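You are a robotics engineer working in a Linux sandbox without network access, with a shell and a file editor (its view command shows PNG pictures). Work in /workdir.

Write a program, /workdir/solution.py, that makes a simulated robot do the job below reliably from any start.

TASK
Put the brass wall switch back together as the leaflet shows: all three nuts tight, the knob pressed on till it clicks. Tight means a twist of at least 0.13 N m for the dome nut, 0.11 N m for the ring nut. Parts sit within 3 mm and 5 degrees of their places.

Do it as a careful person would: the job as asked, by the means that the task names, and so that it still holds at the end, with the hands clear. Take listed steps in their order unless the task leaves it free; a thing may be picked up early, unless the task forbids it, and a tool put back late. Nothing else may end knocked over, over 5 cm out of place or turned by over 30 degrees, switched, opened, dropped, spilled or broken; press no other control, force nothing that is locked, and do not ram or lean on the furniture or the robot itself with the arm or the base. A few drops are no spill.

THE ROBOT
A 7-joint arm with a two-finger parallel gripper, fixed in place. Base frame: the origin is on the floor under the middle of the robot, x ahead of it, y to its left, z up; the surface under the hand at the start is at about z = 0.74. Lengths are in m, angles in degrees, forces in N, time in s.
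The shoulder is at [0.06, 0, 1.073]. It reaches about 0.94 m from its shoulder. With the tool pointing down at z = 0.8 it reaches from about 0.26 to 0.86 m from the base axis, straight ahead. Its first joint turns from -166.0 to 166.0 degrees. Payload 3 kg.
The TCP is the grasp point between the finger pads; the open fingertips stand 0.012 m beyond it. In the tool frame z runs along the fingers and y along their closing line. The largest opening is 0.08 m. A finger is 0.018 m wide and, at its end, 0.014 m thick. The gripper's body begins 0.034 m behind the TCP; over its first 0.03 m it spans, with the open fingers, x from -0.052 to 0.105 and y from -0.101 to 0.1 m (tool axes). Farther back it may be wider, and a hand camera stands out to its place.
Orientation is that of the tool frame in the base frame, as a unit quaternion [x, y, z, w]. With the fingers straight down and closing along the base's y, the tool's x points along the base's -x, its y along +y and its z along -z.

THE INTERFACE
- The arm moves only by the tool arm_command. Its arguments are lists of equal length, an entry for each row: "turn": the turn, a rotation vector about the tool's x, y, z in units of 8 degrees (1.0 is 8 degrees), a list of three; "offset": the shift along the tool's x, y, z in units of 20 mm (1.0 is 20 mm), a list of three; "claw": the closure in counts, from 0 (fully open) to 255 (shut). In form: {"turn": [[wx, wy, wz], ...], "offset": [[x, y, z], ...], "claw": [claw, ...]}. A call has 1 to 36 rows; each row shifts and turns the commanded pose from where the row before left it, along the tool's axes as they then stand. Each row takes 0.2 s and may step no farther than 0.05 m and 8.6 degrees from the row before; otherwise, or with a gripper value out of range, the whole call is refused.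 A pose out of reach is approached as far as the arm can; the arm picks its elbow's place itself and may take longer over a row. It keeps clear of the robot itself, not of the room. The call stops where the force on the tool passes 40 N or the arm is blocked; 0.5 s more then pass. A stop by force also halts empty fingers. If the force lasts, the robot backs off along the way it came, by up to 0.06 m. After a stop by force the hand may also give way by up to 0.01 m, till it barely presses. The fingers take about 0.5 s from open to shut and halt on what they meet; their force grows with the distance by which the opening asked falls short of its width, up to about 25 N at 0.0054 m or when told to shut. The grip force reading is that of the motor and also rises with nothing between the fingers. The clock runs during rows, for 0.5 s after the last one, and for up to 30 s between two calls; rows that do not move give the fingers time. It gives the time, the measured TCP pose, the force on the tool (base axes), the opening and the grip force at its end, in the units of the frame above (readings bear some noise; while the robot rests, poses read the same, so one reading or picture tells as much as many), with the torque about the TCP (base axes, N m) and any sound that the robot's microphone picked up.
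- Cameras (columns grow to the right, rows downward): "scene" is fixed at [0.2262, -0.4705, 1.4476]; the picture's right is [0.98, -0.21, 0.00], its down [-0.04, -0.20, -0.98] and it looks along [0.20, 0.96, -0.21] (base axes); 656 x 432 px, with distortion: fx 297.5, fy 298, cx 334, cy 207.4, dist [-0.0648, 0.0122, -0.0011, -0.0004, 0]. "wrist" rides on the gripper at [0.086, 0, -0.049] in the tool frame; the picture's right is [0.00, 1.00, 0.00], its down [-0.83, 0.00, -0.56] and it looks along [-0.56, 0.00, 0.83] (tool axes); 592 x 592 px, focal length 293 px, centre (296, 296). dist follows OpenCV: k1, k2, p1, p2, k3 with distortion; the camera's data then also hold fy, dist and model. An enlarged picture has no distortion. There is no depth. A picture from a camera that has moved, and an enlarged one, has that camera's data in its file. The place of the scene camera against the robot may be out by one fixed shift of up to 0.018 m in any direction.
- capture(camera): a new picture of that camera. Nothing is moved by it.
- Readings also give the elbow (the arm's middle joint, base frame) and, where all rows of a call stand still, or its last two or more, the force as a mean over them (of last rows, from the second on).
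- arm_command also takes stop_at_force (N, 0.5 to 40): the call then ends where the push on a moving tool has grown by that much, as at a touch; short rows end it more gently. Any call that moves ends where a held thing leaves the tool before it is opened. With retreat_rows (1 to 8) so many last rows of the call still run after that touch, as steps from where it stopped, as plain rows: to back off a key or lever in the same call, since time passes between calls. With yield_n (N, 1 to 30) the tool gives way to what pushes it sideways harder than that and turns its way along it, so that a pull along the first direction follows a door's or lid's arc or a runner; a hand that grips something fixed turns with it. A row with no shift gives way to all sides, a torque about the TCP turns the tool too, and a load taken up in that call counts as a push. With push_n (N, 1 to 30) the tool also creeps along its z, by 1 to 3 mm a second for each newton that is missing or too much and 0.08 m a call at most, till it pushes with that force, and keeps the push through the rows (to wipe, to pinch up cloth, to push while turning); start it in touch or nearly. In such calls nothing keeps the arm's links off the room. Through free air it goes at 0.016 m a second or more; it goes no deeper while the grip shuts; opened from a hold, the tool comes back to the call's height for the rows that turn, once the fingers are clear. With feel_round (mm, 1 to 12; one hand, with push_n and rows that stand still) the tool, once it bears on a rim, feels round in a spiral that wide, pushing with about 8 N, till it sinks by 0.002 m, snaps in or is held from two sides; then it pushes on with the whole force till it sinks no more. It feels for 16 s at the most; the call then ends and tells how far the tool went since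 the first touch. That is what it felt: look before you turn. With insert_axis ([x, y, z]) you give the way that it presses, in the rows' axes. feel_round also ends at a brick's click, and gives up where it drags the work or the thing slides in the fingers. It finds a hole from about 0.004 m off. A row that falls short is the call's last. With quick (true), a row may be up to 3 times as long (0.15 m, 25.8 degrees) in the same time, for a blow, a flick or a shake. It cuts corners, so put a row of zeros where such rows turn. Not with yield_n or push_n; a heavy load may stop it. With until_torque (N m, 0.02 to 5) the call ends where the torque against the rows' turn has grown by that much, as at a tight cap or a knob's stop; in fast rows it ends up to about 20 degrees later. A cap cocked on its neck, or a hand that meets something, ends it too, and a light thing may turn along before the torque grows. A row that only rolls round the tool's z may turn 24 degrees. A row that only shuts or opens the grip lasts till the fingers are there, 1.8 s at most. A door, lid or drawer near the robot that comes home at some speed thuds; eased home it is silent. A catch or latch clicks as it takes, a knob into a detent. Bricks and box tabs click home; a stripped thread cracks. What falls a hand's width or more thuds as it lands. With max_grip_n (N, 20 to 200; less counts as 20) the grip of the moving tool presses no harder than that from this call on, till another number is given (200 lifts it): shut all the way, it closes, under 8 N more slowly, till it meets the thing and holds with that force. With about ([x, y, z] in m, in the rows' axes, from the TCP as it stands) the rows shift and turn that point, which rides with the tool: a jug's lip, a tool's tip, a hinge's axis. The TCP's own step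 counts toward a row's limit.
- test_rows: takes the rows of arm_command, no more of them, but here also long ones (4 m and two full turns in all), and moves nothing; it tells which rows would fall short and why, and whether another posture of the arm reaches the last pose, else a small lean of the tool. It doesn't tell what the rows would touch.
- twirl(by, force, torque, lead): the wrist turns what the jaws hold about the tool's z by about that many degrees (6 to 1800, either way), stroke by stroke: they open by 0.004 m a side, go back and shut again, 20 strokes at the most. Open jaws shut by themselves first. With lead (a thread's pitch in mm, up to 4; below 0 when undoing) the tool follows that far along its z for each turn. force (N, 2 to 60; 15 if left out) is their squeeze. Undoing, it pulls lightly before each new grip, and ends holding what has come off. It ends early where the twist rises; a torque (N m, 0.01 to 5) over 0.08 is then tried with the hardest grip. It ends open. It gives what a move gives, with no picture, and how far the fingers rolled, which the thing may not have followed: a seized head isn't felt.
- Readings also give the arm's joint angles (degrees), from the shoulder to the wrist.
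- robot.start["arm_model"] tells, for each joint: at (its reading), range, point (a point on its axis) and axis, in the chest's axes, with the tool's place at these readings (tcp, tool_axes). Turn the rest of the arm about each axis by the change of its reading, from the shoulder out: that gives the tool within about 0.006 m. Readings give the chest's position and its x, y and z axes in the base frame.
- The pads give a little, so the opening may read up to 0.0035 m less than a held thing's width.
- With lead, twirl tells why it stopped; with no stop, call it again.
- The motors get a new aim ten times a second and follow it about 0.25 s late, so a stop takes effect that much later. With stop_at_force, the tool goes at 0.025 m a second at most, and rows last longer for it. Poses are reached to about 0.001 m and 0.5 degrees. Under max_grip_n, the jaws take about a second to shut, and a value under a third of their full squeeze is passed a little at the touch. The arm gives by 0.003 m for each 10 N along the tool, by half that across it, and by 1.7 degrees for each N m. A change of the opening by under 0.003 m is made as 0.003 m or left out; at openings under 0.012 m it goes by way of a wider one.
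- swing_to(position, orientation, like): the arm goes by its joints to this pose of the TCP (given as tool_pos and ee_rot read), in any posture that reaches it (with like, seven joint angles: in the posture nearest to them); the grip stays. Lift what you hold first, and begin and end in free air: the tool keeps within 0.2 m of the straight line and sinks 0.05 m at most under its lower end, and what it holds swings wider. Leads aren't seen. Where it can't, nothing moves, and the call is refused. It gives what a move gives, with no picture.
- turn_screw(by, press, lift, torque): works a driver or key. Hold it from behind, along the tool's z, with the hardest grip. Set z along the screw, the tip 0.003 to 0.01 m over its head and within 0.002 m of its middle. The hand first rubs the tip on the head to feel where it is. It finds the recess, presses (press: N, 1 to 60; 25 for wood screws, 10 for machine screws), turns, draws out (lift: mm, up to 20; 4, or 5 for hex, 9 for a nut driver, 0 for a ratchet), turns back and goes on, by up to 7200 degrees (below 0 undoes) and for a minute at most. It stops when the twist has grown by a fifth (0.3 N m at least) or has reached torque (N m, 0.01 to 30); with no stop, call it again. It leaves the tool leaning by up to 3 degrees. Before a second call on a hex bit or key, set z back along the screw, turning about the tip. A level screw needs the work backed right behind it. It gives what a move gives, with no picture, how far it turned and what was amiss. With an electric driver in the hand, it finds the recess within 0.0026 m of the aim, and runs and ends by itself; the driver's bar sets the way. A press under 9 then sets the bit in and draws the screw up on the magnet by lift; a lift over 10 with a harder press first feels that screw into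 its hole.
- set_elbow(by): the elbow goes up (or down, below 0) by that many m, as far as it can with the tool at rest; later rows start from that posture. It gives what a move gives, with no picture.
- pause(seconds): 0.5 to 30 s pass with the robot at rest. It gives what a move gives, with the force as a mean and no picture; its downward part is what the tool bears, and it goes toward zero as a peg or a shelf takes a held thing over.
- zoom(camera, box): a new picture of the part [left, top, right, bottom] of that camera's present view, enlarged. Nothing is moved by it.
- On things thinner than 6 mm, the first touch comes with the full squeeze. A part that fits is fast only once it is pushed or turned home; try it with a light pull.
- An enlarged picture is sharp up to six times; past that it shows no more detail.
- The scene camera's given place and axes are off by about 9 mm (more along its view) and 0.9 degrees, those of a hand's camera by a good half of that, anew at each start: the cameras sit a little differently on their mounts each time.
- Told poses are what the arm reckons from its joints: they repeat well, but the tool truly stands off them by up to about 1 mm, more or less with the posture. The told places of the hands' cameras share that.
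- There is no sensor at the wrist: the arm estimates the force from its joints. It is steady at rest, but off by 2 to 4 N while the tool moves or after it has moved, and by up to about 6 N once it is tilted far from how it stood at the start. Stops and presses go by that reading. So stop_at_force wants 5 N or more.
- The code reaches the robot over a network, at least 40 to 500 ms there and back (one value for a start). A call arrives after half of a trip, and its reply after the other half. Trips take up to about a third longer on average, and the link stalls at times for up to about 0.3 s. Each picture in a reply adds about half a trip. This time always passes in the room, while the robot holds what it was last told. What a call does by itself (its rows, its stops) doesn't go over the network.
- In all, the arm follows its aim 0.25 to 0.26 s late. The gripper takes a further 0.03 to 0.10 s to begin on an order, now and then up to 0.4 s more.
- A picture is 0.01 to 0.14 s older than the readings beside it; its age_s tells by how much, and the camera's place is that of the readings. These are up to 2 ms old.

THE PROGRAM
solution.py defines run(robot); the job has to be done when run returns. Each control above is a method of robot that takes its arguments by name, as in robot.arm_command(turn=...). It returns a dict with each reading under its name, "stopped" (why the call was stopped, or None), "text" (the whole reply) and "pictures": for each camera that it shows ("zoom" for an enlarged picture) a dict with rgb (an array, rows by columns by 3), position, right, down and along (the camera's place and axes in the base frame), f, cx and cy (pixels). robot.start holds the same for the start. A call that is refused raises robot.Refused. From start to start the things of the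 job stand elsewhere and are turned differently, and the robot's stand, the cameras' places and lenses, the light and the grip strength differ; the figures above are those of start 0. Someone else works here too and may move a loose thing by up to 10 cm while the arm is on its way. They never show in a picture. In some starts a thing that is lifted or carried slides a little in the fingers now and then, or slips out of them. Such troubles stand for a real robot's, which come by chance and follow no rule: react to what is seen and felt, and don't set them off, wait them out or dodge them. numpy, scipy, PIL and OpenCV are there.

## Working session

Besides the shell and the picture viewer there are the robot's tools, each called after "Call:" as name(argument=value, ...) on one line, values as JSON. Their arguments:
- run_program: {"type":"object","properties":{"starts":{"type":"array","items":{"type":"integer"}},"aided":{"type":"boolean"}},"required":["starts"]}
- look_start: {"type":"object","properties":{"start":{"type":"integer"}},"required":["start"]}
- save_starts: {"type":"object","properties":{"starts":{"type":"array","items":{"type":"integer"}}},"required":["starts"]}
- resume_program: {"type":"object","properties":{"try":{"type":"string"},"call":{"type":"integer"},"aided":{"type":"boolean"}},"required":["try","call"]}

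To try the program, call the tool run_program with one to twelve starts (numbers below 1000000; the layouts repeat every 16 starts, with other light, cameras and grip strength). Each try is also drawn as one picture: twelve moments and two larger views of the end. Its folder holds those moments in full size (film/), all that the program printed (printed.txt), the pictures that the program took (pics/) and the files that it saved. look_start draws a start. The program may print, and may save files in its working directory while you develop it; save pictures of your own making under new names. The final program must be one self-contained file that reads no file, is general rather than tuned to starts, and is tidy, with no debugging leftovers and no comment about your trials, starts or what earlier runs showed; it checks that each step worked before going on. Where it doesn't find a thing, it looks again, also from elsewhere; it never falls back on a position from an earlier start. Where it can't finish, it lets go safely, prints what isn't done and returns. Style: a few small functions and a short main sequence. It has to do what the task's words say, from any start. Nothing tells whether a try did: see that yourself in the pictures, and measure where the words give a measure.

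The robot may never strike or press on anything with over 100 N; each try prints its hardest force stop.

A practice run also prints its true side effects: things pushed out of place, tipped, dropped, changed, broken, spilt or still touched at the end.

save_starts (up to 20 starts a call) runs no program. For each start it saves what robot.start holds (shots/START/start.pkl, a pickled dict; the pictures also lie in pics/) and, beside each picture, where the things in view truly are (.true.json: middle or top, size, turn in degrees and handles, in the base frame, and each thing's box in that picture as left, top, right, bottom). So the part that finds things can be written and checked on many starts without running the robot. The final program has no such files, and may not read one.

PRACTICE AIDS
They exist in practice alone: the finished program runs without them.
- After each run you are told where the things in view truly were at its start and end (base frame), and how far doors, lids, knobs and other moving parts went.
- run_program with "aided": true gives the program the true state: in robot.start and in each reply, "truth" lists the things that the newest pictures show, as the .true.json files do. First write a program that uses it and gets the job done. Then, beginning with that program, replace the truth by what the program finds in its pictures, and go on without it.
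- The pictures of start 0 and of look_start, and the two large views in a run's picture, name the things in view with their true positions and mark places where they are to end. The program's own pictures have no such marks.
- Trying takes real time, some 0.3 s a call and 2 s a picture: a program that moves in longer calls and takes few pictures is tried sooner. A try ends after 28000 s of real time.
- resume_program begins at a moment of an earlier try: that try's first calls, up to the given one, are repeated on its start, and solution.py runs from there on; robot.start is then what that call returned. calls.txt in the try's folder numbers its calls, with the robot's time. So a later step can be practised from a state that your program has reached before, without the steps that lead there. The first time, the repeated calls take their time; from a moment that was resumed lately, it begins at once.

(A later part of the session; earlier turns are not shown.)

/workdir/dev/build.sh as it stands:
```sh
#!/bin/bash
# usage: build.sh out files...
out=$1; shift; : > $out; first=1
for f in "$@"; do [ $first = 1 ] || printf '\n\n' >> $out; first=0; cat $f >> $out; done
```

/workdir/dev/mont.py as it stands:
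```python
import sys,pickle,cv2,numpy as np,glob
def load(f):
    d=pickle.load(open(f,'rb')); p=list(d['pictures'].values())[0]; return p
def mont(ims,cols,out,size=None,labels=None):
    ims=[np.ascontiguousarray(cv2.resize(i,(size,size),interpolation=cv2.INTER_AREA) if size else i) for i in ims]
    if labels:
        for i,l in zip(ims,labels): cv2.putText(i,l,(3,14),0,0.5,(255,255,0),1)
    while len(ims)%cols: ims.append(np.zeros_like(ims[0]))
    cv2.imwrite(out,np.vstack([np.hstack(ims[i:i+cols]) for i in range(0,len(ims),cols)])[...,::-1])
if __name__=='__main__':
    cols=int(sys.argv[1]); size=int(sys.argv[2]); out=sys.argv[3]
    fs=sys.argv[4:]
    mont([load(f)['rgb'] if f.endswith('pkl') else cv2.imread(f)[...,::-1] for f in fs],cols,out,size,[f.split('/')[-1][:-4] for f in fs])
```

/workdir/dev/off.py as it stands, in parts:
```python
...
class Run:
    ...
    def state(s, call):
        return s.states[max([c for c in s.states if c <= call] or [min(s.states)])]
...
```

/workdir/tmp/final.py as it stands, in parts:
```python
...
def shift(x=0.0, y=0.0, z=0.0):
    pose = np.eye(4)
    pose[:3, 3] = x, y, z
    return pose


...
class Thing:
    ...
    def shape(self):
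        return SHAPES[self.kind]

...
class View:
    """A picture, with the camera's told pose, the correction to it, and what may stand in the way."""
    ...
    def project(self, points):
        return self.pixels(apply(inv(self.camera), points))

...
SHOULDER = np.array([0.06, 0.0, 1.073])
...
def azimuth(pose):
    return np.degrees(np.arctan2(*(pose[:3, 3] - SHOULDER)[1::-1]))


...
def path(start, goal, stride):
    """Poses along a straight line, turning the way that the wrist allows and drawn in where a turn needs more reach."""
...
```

```bash
cd /workdir; head -3 runs/038_start55/log.txt; grep -nE "sight|SETBACK" runs/038_start55/log.txt | tail -12 | cut -c1-100; ls runs/038_start55/pics | head -12; python dev/mont.py 3 560 tmp/a.png $(ls runs/038_start55/pics/*_zoom.png | sort -t/ -k4 -n | head -6)
```

```text
3 4 sight 0.39 [ 907.6 -245.6  746.8]
3 4 sight 0.24 [ 544.6 -475.3  759.8]
5 16 sight 0.18 [994.3 -21.6 749.7]
74:84 472 sight 0.2 [ 905.1 -148.5  759. ]
75:86 484 sight 0.38 [ 810.8 -588.   738.9]
76:86 484 sight 0.22 [ 463.6 -556.5  733. ]
77:88 500 sight 0.24 [1012.4   72.   720.5]
78:88 500 sight 0.28 [921.3 204.8 749.4]
79:90 514 sight 0.58 [  41.9 -826.6  722.3]
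80:90 514 sight 0.16 [ 161.8 -519.7  718.6]
81:92 532 sight 0.7 [483.4 497.2 740.9]
82:100 553 sight 0.77 [483.6 503.7 737.4]
83:100 553 sight 0.74 [483.1 497.5 741. ]
84:100 553 sight 0.74 [492.1 497.8 740.6]
85:100 553 sight 0.87 [493.4 507.  741.4]
000_scene.json
000_scene.png
000_wrist.json
000_wrist.png
003_zoom.json
003_zoom.png
006_zoom.json
006_zoom.png
009_zoom.json
009_zoom.png
012_zoom.json
012_zoom.png
```

View /workdir/tmp/a.png

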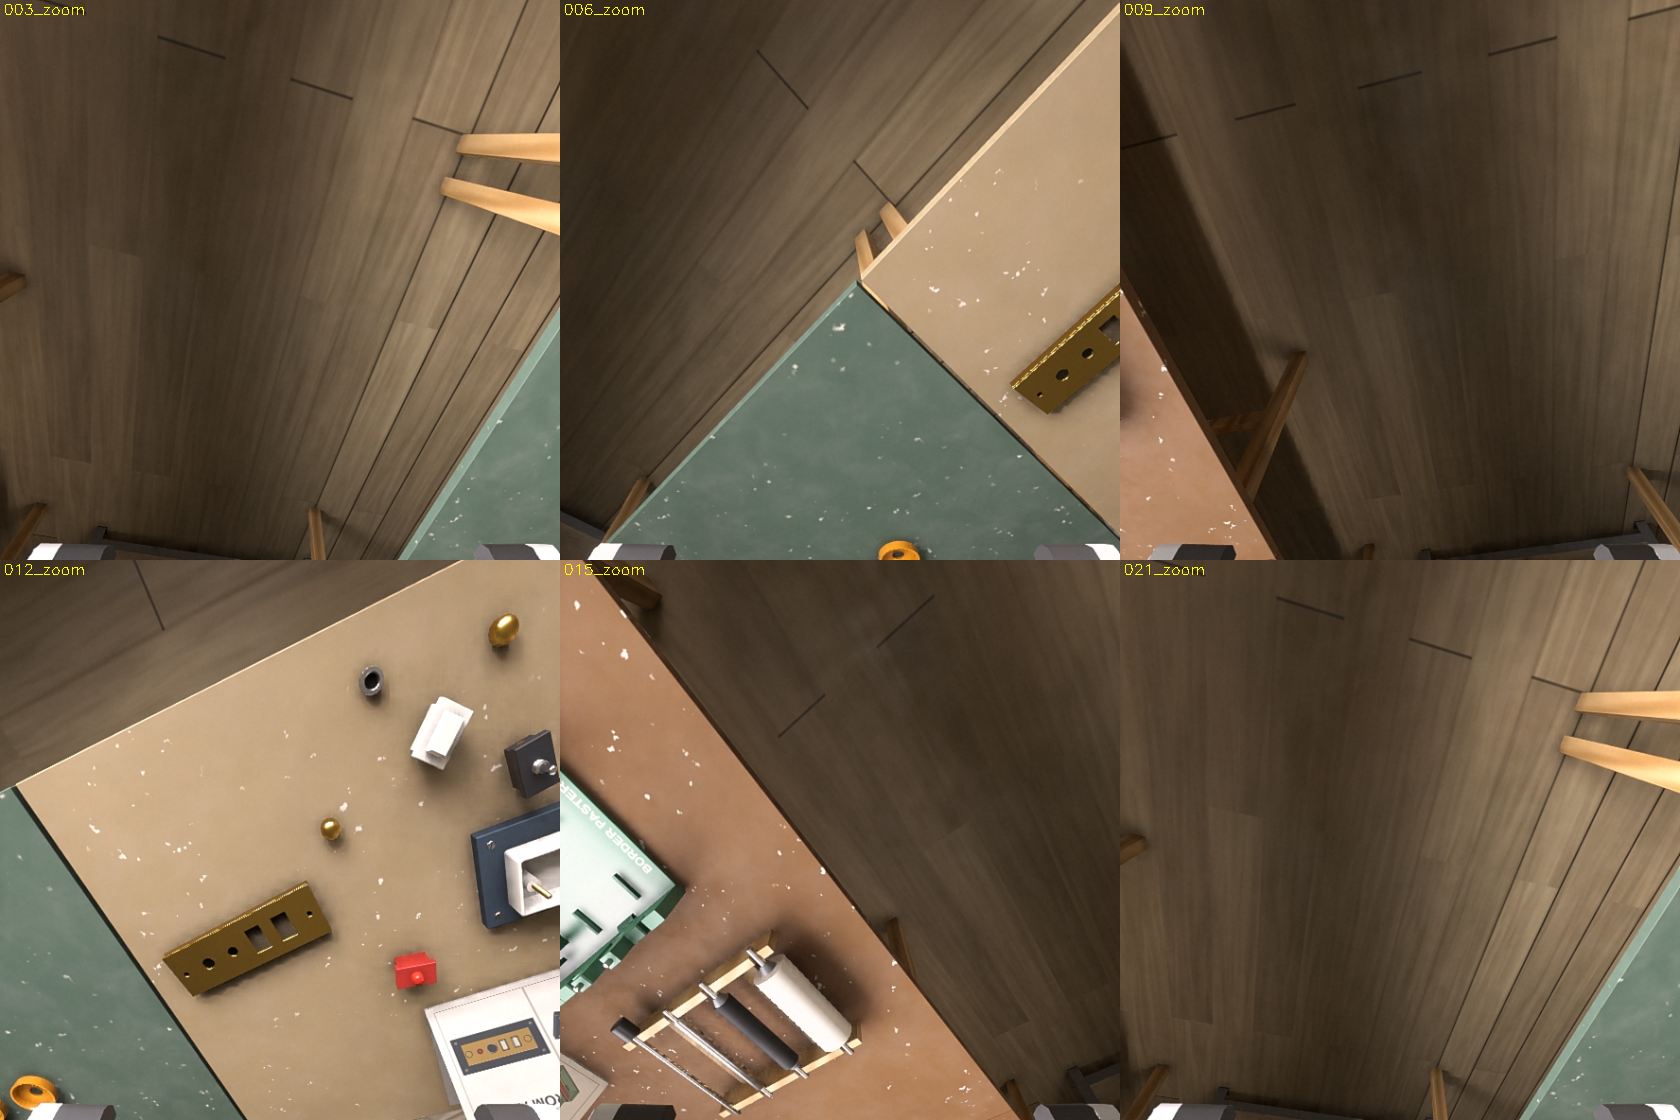

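Call:
save_starts(starts=[55,46,52,1000,1001,1002,1003,1004,1005,1006,1007,1008,1009,1010,1011,1012,1013,1014,1015,1027])

```text
shots/55: start.pkl, pics/000_scene.true.json, pics/000_wrist.true.json
shots/46: start.pkl, pics/000_scene.true.json, pics/000_wrist.true.json
shots/52: start.pkl, pics/000_scene.true.json, pics/000_wrist.true.json
shots/1000: start.pkl, pics/000_scene.true.json, pics/000_wrist.true.json
shots/1001: start.pkl, pics/000_scene.true.json, pics/000_wrist.true.json
shots/1002: start.pkl, pics/000_scene.true.json, pics/000_wrist.true.json
shots/1003: start.pkl, pics/000_scene.true.json, pics/000_wrist.true.json
shots/1004: start.pkl, pics/000_scene.true.json, pics/000_wrist.true.json
shots/1005: start.pkl, pics/000_scene.true.json, pics/000_wrist.true.json
shots/1006: start.pkl, pics/000_scene.true.json, pics/000_wrist.true.json
shots/1007: start.pkl, pics/000_scene.true.json, pics/000_wrist.true.json
shots/1008: start.pkl, pics/000_scene.true.json, pics/000_wrist.true.json
shots/1009: start.pkl, pics/000_scene.true.json, pics/000_wrist.true.json
shots/1010: start.pkl, pics/000_scene.true.json, pics/000_wrist.true.json
shots/1011: start.pkl, pics/000_scene.true.json, pics/000_wrist.true.json
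shots/1012: start.pkl, pics/000_scene.true.json, pics/000_wrist.true.json
shots/1013: start.pkl, pics/000_scene.true.json, pics/000_wrist.true.json
shots/1014: start.pkl, pics/000_scene.true.json, pics/000_wrist.true.json
shots/1015: start.pkl, pics/000_scene.true.json, pics/000_wrist.true.json
shots/1027: start.pkl, pics/000_scene.true.json, pics/000_wrist.true.json
```

Call:
save_starts(starts=[2000,2001,2002,2003,2004,2005,2006,2007,2008,2009,2010,2011,2012,2013,2014,2015,2019,2035,2051,2067])

```text
shots/2000: start.pkl, pics/000_scene.true.json, pics/000_wrist.true.json
shots/2001: start.pkl, pics/000_scene.true.json, pics/000_wrist.true.json
shots/2002: start.pkl, pics/000_scene.true.json, pics/000_wrist.true.json
shots/2003: start.pkl, pics/000_scene.true.json, pics/000_wrist.true.json
shots/2004: start.pkl, pics/000_scene.true.json, pics/000_wrist.true.json
shots/2005: start.pkl, pics/000_scene.true.json, pics/000_wrist.true.json
shots/2006: start.pkl, pics/000_scene.true.json, pics/000_wrist.true.json
shots/2007: start.pkl, pics/000_scene.true.json, pics/000_wrist.true.json
shots/2008: start.pkl, pics/000_scene.true.json, pics/000_wrist.true.json
shots/2009: start.pkl, pics/000_scene.true.json, pics/000_wrist.true.json
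shots/2010: start.pkl, pics/000_scene.true.json, pics/000_wrist.true.json
shots/2011: start.pkl, pics/000_scene.true.json, pics/000_wrist.true.json
shots/2012: start.pkl, pics/000_scene.true.json, pics/000_wrist.true.json
shots/2013: start.pkl, pics/000_scene.true.json, pics/000_wrist.true.json
shots/2014: start.pkl, pics/000_scene.true.json, pics/000_wrist.true.json
shots/2015: start.pkl, pics/000_scene.true.json, pics/000_wrist.true.json
shots/2019: start.pkl, pics/000_scene.true.json, pics/000_wrist.true.json
shots/2035: start.pkl, pics/000_scene.true.json, pics/000_wrist.true.json
shots/2051: start.pkl, pics/000_scene.true.json, pics/000_wrist.true.json
shots/2067: start.pkl, pics/000_scene.true.json, pics/000_wrist.true.json
```

```bash
cd /workdir; cat > dev/t22.py <<'EOF'
exec(open('/workdir/dev/off.py').read())
boxes = {}
for n in range(44, 56): boxes[n % 16] = Run('038_start%d' % n).state(0)['box']
for n in (8, 9, 10, 11): boxes[n] = Run('027_start%d' % n).state(0)['box']
pickle.dump(boxes, open('/workdir/tmp/boxes2.pkl', 'wb'))
for s in sorted(int(os.path.basename(p)) for p in glob.glob('/workdir/shots/*')):
    d = pickle.load(open(f'/workdir/shots/{s}/start.pkl', 'rb')); p = d['pictures']['scene']; B = boxes[s % 16]
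    v = View(p, np.eye(4))
    print(s, 'start az %.0f r %.2f z %.2f' % (azimuth(shift(*d['tool_pos'])), norm(np.array(d['tool_pos'])[:2] - SHOULDER[:2]), d['tool_pos'][2]), 'box az %.0f r %.2f' % (azimuth(B), norm(B[:2, 3] - SHOULDER[:2])),
          'cam', (np.array(p['position']) * 100).round(), (np.array(p['along']) * 100).round(), 'px', v.project(B[:3, 3]).round(), p['rgb'].shape[:2], round(p['f']))
EOF
python dev/t22.py; python dev/mont.py 4 480 tmp/a.png $(for s in 55 1000 1001 1002 1003 1004 1005 1006 1007 1008 1009 1010 1011 1012 1013 1027; do echo shots/$s/pics/000_scene.png; done)
```

```text
0 start az 66 r 0.53 z 1.08 box az 45 r 0.61 cam [ 23. -47. 145.] [ 20.  96. -21.] px [353. 346.] (432, 656) 298
1 start az 74 r 0.53 z 1.07 box az 41 r 0.66 cam [ 39. -62. 145.] [-25.  93. -27.] px [445. 315.] (432, 656) 290
2 start az 87 r 0.39 z 1.08 box az 50 r 0.66 cam [ 21.  64. 127.] [-18. -30. -94.] px [175. 314.] (432, 656) 251
3 start az 47 r 0.43 z 1.08 box az -3 r 0.69 cam [ 42. -63. 144.] [ 58.  63. -52.] px [283. 290.] (432, 656) 300
4 start az 74 r 0.49 z 1.08 box az 41 r 0.61 cam [ 39.  64. 143.] [-31. -20. -93.] px [198. 320.] (432, 656) 312
5 start az 93 r 0.44 z 1.11 box az 41 r 0.71 cam [ 22. -47. 144.] [-11.  93. -36.] px [501. 321.] (432, 656) 376
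6 start az 34 r 0.43 z 1.02 box az 45 r 0.66 cam [ 39.  64. 127.] [-33. -49. -81.] px [223. 345.] (432, 656) 251
7 start az 55 r 0.52 z 1.05 box az 50 r 0.66 cam [ 41. -62. 145.] [ 47.  85. -24.] px [186. 343.] (432, 656) 360
8 start az 86 r 0.45 z 1.07 box az 41 r 0.71 cam [ 39.  64. 142.] [-22. -26. -94.] px [205. 318.] (432, 656) 310
9 start az 97 r 0.43 z 1.01 box az 41 r 0.66 cam [ 39. -48. 143.] [-41.  51. -76.] px [552. 203.] (432, 656) 285
10 start az 58 r 0.51 z 1.07 box az 37 r 0.71 cam [ 40.  63. 127.] [  0. -51. -86.] px [213. 256.] (432, 656) 294
11 start az 55 r 0.46 z 1.01 box az 45 r 0.76 cam [ 22. -63. 128.] [-16.  81. -57.] px [497. 162.] (432, 656) 327
12 start az 28 r 0.40 z 1.05 box az 45 r 0.61 cam [ 23. -62. 144.] [ 24.  87. -44.] px [326. 250.] (432, 656) 362
13 start az 75 r 0.50 z 1.10 box az 50 r 0.61 cam [ 22.  64. 126.] [ -2. -23. -97.] px [221. 192.] (432, 656) 251
14 start az 95 r 0.44 z 1.06 box az 45 r 0.71 cam [ 22.  64. 143.] [ -9. -44. -89.] px [162. 326.] (432, 656) 304
15 start az 78 r 0.50 z 1.04 box az 49 r 0.71 cam [ 41. -48. 128.] [ 45.  75. -49.] px [206. 213.] (432, 656) 320
46 start az 1 r 0.43 z 1.08 box az 45 r 0.71 cam [  6. -62. 144.] [ 26.  90. -36.] px [368. 253.] (432, 656) 292
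52 start az -6 r 0.39 z 1.04 box az 41 r 0.61 cam [  7.  49. 127.] [ 62. -25. -75.] px [298. 212.] (432, 656) 301
55 start az -2 r 0.34 z 1.08 box az 50 r 0.66 cam [ 23.  49. 143.] [ 23. -31. -92.] px [255. 253.] (432, 656) 251
1000 start az 33 r 0.38 z 1.09 box az 41 r 0.71 cam [  5. -48. 144.] [ -1.  80. -61.] px [469. 204.] (432, 656) 284
1001 start az 35 r 0.44 z 1.08 box az 41 r 0.66 cam [  7.  50. 127.] [ 69.   3. -73.] px [369. 212.] (432, 656) 282
1002 start az 8 r 0.40 z 1.05 box az 37 r 0.71 cam [ 39.  49. 143.] [-19. -29. -94.] px [227. 353.] (432, 656) 286
1003 start az 59 r 0.51 z 1.10 box az 45 r 0.76 cam [ 41.  64. 143.] [ 40. -20. -89.] px [338. 249.] (432, 656) 251
1004 start az 74 r 0.36 z 1.02 box az 45 r 0.61 cam [ 41. -48. 143.] [ 35.  68. -64.] px [224. 205.] (432, 656) 343
1005 start az 25 r 0.42 z 1.05 box az 50 r 0.61 cam [ 21. -48. 144.] [-17.  77. -61.] px [477. 212.] (432, 656) 366
1006 start az 63 r 0.45 z 1.04 box az 45 r 0.71 cam [ 40. -47. 129.] [-16.  96. -23.] px [442. 315.] (432, 656) 349
1007 start az 50 r 0.52 z 1.03 box az 49 r 0.71 cam [ 40. -48. 143.] [ 14.  63. -77.] px [307. 124.] (432, 656) 290
1008 start az 41 r 0.44 z 1.02 box az 45 r 0.61 cam [  7.  65. 127.] [ 68.  -3. -73.] px [420. 230.] (432, 656) 296
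1009 start az 18 r 0.44 z 1.01 box az 41 r 0.66 cam [  7.  65. 143.] [ 72.   3. -70.] px [430. 272.] (432, 656) 330
1010 start az 31 r 0.48 z 1.09 box az 50 r 0.66 cam [ 23.  51. 143.] [ 37.  19. -91.] px [380. 237.] (432, 656) 276
1011 start az -17 r 0.43 z 1.02 box az -3 r 0.69 cam [  7.  63. 128.] [ 50. -68. -54.] px [282. 187.] (432, 656) 360
1012 start az 77 r 0.54 z 1.07 box az 41 r 0.61 cam [ 23. -47. 144.] [ 37.  87. -33.] px [307. 332.] (432, 656) 376
1013 start az 73 r 0.52 z 1.01 box az 41 r 0.71 cam [  5. -63. 144.] [  6.  80. -59.] px [461. 176.] (432, 656) 370
1014 start az 45 r 0.44 z 1.05 box az 45 r 0.66 cam [ 40. -47. 144.] [ -5.  85. -53.] px [378. 231.] (432, 656) 283
1015 start az -7 r 0.40 z 1.04 box az 50 r 0.66 cam [ 21.  63. 143.] [-18. -53. -83.] px [185. 384.] (432, 656) 290
1027 start az -25 r 0.39 z 1.10 box az -3 r 0.69 cam [  6. -47. 128.] [ 44.  85. -30.] px [482. 317.] (432, 656) 300
2000 start az 103 r 0.50 z 1.09 box az 45 r 0.61 cam [ 21.  64. 143.] [-29. -26. -92.] px [171. 363.] (432, 656) 289
2001 start az -5 r 0.34 z 1.11 box az 41 r 0.66 cam [ 24.  64. 143.] [ 59. -29. -75.] px [352. 274.] (432, 656) 310
2002 start az 87 r 0.41 z 1.02 box az 50 r 0.66 cam [  7.  50. 143.] [ 51.  -2. -86.] px [326. 203.] (432, 656) 365
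2003 start az 37 r 0.43 z 1.02 box az -3 r 0.69 cam [  7. -64. 143.] [ 65.  33. -68.] px [266. 178.] (432, 656) 328
2004 start az 56 r 0.52 z 1.05 box az 41 r 0.61 cam [  6.  63. 127.] [ 21. -49. -85.] px [196. 181.] (432, 656) 276
2005 start az 75 r 0.45 z 1.02 box az 41 r 0.71 cam [ 22. -47. 144.] [-14.  93. -33.] px [470. 306.] (432, 656) 279
2006 start az 26 r 0.35 z 1.01 box az 45 r 0.66 cam [ 39.  64. 143.] [-18. -41. -90.] px [229. 324.] (432, 656) 370
2007 start az 37 r 0.40 z 1.05 box az 50 r 0.66 cam [  6.  64. 143.] [ 20. -48. -86.] px [164. 260.] (432, 656) 363
2008 start az 34 r 0.44 z 1.01 box az 41 r 0.71 cam [ 23.  64. 127.] [ 37. -35. -86.] px [282. 182.] (432, 656) 275
2009 start az 48 r 0.45 z 1.08 box az 41 r 0.66 cam [  7.  50. 127.] [ 70.  -1. -72.] px [361. 216.] (432, 656) 319
2010 start az 39 r 0.39 z 1.09 box az 37 r 0.71 cam [  7.  65. 143.] [ 69.   0. -72.] px [410. 234.] (432, 656) 310
2011 start az 48 r 0.51 z 1.01 box az 45 r 0.76 cam [  6. -48. 143.] [ 44.  55. -71.] px [270. 119.] (432, 656) 369
2012 start az 51 r 0.45 z 1.09 box az 45 r 0.61 cam [ 42. -63. 143.] [ 55.  49. -67.] px [130. 207.] (432, 656) 279
2013 start az 20 r 0.35 z 1.04 box az 50 r 0.61 cam [ 23.  50. 143.] [ 46. -13. -88.] px [320. 260.] (432, 656) 278
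2014 start az 86 r 0.50 z 1.09 box az 45 r 0.71 cam [ 41. -62. 145.] [ 43.  87. -25.] px [234. 317.] (432, 656) 323
2015 start az 9 r 0.39 z 1.05 box az 49 r 0.71 cam [ 23.  49. 143.] [ 35. -18. -92.] px [256. 227.] (432, 656) 331
2019 start az 22 r 0.35 z 1.06 box az -3 r 0.69 cam [  7.  63. 129.] [ 65. -73. -23.] px [312. 317.] (432, 656) 375
2035 start az -45 r 0.44 z 1.04 box az -3 r 0.69 cam [ 39. -63. 127.] [-19.  63. -76.] px [563. 206.] (432, 656) 313
2051 start az -21 r 0.43 z 1.02 box az -3 r 0.69 cam [ 41. -63. 128.] [ 43.  72. -54.] px [329. 236.] (432, 656) 309
2067 start az 47 r 0.50 z 1.10 box az -3 r 0.69 cam [ 22. -62. 128.] [ -2.  85. -53.] px [551. 270.] (432, 656) 306
```

View /workdir/tmp/a.png

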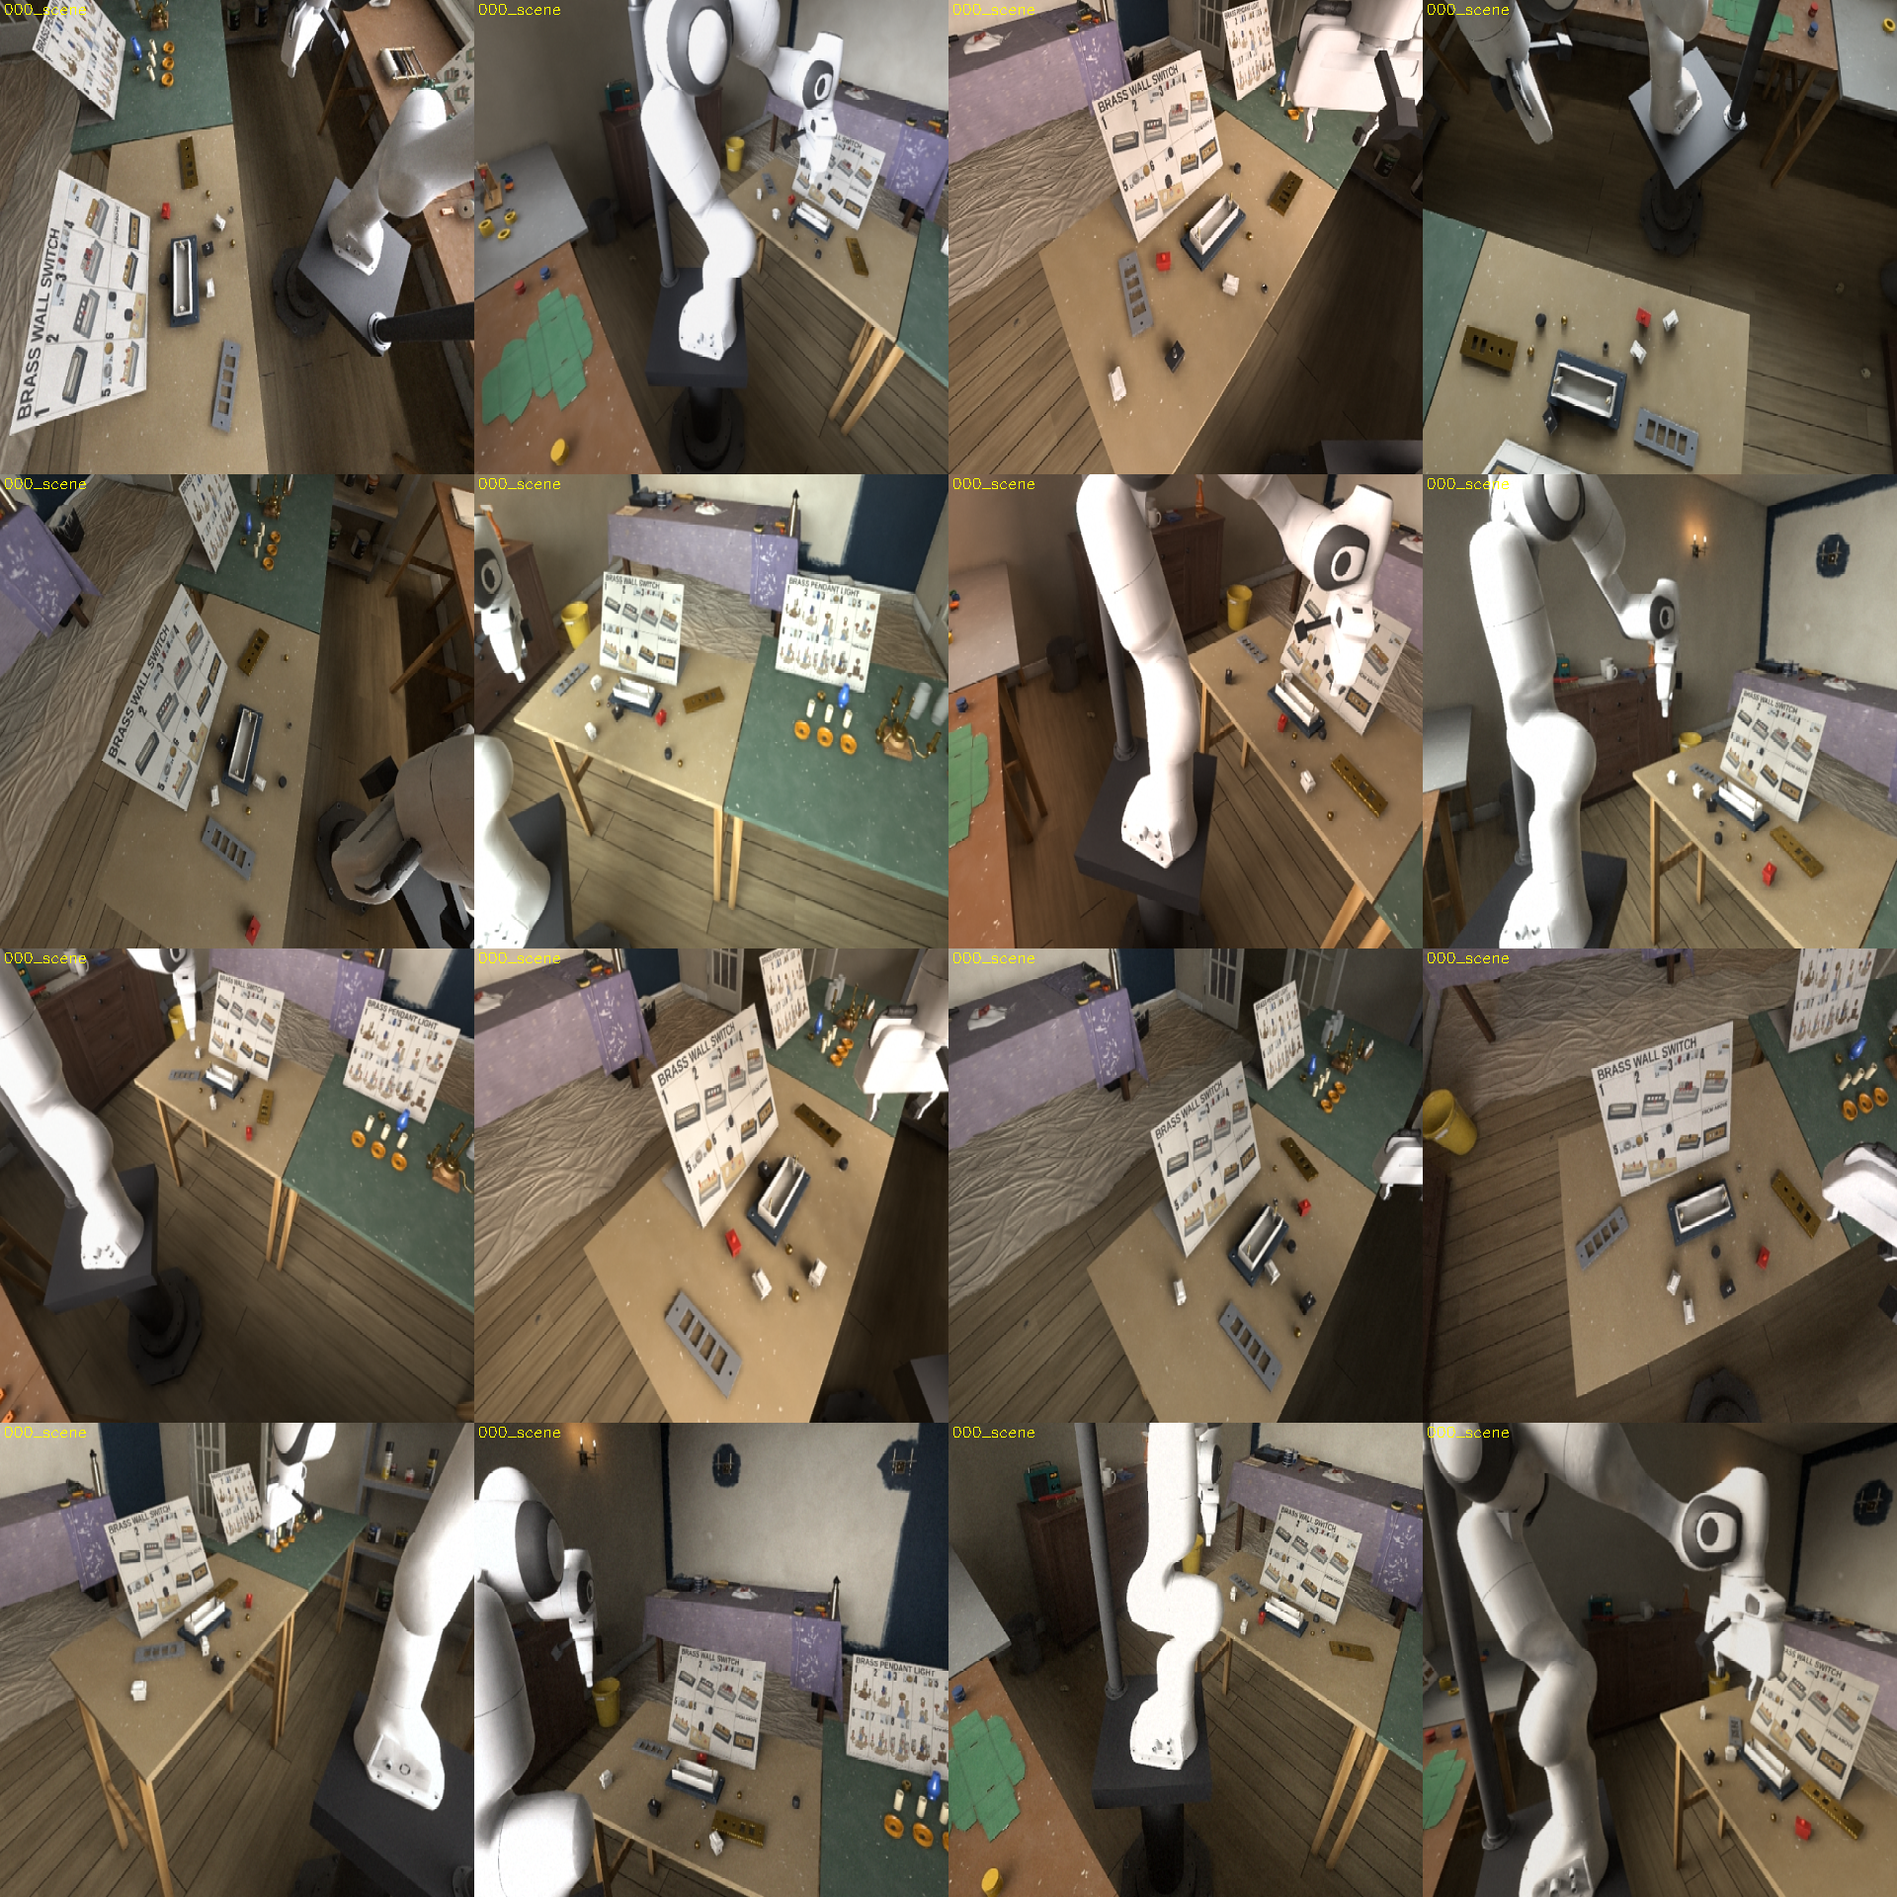

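```bash
cd /workdir; cat > solution.py <<'EOF'
def show(robot, tag):
    r = robot.capture(camera="wrist")
    print(tag, [(t['name'], t['centre'], t['yaw'], t['tilt'], t['foot_top_z']) for t in r['truth'] if t['name'] != 'leaflet' and abs(t['centre'][0] - 0.595) < 0.07 and abs(t['centre'][1] - 0.465) < 0.07])

def run(robot):
    print(robot.start['text'][:900])
    show(robot, 'before')
    r = robot.arm_command(offset=[[0, 0, 0]] * 10, turn=[[0, 0, 0]] * 10, claw=[255] * 10, push_n=8, feel_round=3)
    print(r['text'][:900])
    show(robot, 'after')
EOF
```

```text
(no output)
```

Call:
resume_program(try="038_start53", call=239, aided=true)

```text
start 53: the program ran to its end; ended at 503 s after 3 calls; force stops 0; side effects: sw cover is still touched; picture: runs/041_start53/film.png
truly, at the start (base frame, m): switch grid middle [0.449, 0.706, 0.744], turned -59.0 degrees; rocker switch middle [0.375, 0.616, 0.759], turned -22.0 degrees; rocker switch middle [0.382, 0.404, 0.759], turned 154.0 degrees; dimmer module middle [0.614, 0.555, 0.766], turned -43.0 degrees; pilot lamp middle [0.48, 0.452, 0.759], turned 148.0 degrees; brass cover plate middle [0.841, 0.273, 0.746], turned -15.0 degrees; dome nut middle [0.557, 0.62, 0.747], turned 17.0 degrees; dome nut middle [0.706, 0.374, 0.747], turned -32.0 degrees; ring nut middle [0.765, 0.385, 0.744], turned 161.0 degrees; dimmer knob middle [0.76, 0.451, 0.75], turned -75.0 degrees
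truly, at the end (base frame, m): switch grid middle [0.594, 0.467, 0.787], turned -45.0 degrees; rocker switch middle [0.583, 0.478, 0.79], turned 135.0 degrees; rocker switch middle [0.561, 0.5, 0.79], turned -45.0 degrees; dimmer module middle [0.605, 0.456, 0.797], turned 135.0 degrees; pilot lamp middle [0.627, 0.434, 0.79], turned 135.0 degrees; brass cover plate middle [0.594, 0.468, 0.797], turned -45.0 degrees; ring nut middle [0.765, 0.385, 0.744], turned 161.0 degrees; dimmer knob middle [0.76, 0.451, 0.75], turned -75.0 degrees; leaflet middle [0.763, 0.635, 0.873], turned -45.0 degrees
clock: 494.7
tool_pos: [0.5944, 0.4672, 0.8094]
ee_rot: [0.395, 0.919, 0.003, -0.001]
wrist_force: [1.0, 0.9, -0.1]
mean force: [-0.66, 0.74, 5.87]
torque: [-0.04, 0.04, 0.18]
grip_width: 0.058
gripper_force: 43.0
joint angles: [70.0, 55.6, -37.1, 84.9, 39.1, 52.6, 67.2]
elbow: [0.209, 0.263, 1.1969]
joints allow a turn about the tool's z of: [60.0, -320.0]
the tool went since the first touch: [-0.0011, -0.0001, -0.0001]
chest position: [0.0, -0.0, 1.073]
chest axes: [[1.0, -0.0001, -0.0001], [0.0001, 1.0, 0.0], [0.0001, 0.0, 1.0]]
stopped in row 10: it sank and bears again, or is held from two sides; the commanded pose is now the measured one
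before [('switch grid', [0.594, 0.467, 0.787], -45.0, 0, [0.783, 0.791]), ('rocker switch', [0.583, 0.478, 0.79], 135.0, 0, [0.771, 0.809]), ('rocker switch', [0.561, 0.5, 0.79], -45.0, 0, [0.771, 0.809]), ('dimmer module', [0.605, 0.456, 0.797], 135.0, 0, [0.771, 0.822]), ('pilot lamp', [0.627, 0.434, 0.79], 135.0, 0, [0.771, 0.809]), ('brass cover plate', [0.594, 0.467, 0.797], -45.0, 0, [0.791, 0.803])]
clock: 503.0
tool_pos: [0.594, 0.4689, 0.8069]
ee_rot: [0.383, 0.924, 0.002, 0.0]
wrist_force: [-2.3, 1.3, 0.9]
mean force: [-0.79, 0.3, 6.82]
torque: [-0.12, 0.1, 0.11]
grip_width: 0.0578
gripper_force: 42.4
joint angles: [69.3, 55.6, -36.1, 84.5, 38.1, 52.3, 66.5]
elbow: [0.2109, 0.262, 1.196]
joints allow a turn about the tool's z of: [60.0, -320.0]
the tool went since the first touch: [-0.0005, 0.0014, -0.0025]
chest position: [-0.0001, -0.0, 1.073]
chest axes: [[1.0, 0.0, 0.0], [0.0, 1.0, 0.0], [0.0, 0.0, 1.0]]
stopped in row 10: it sank and bears again, or is held from two sides; the commanded pose is now the measured one
after [('switch grid', [0.594, 0.467, 0.787], -45.0, 0, [0.783, 0.791]), ('rocker switch', [0.583, 0.478, 0.79], 135.0, 0, [0.771, 0.809]), ('rocker switch', [0.561, 0.5, 0.79], -45.0, 0, [0.771, 0.809]), ('dimmer module', [0.605, 0.456, 0.797], 135.0, 0, [0.771, 0.822]), ('pilot lamp', [0.627, 0.434, 0.79], 135.0, 0, [0.771, 0.809]), ('brass cover plate', [0.594, 0.468, 0.797], -45.0, 0, [0.791, 0.803])]
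```

```bash
cd /workdir; for f in runs/027_*/log.txt runs/031_*/log.txt runs/034_*/log.txt runs/038_*/log.txt; do python - $f <<'EOF'
import sys,re
L=open(sys.argv[1]).read().split('\n')
m=[l for l in L if ' mount ' in l][0]; z=float(re.findall(r'\[([^\]]*)\]',m)[1].split()[2])
T=[float(re.search(r'T\[([^\]]*)\]',l).group(1).split()[2]) for l in L if ' load ' in l and 'T[' in l and float(l.split()[4])>0.7][:8]
pl=[re.search(r'\[([^\]]*)\]',l).group(1).split()[2] for l in L if ' lower ' in l][:1]
if z>740.9 or z<740: print(sys.argv[1][5:16],z,'load Tz',T,pl)
EOF
done; grep -c "" /dev/null; for f in runs/027_*/log.txt runs/031_*/log.txt runs/034_*/log.txt runs/038_*/log.txt; do awk '/=====/{k=$NF} / felt /{print k}' $f; done | sort | uniq -c
```

```text
027_start2/ 741.0 load Tz [-1.0, -0.9, -0.7, -0.3, -1.6, -0.4] ['0.2']
027_start3/ 739.7 load Tz [0.1, 1.2, 0.8, 0.9, -0.1, 1.3] ['0.1']
027_start5/ 739.9 load Tz [0.2, 0.4, 0.1, 0.6, 0.9, 1.0, 0.5, 0.4] ['0.8']
027_start6/ 739.4 load Tz [1.2, 1.7, 0.9, 1.2, 2.0, 0.3, 0.4] ['-26.']
031_start29 739.8 load Tz [0.9, 1.0, 1.1, -0.2, 0.8, -0.0] ['0.4']
034_start39 739.4 load Tz [1.7, 0.5, 1.2, 1.7, 1.5, 1.4] ['0.5']
038_start51 741.5 load Tz [] ['0.6']
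038_start53 742.4 load Tz [] ['-0.2']
0
      4 dimmer
      7 dome
      2 grid
     22 knob
      5 lamp
      5 plate
     10 rocker
```

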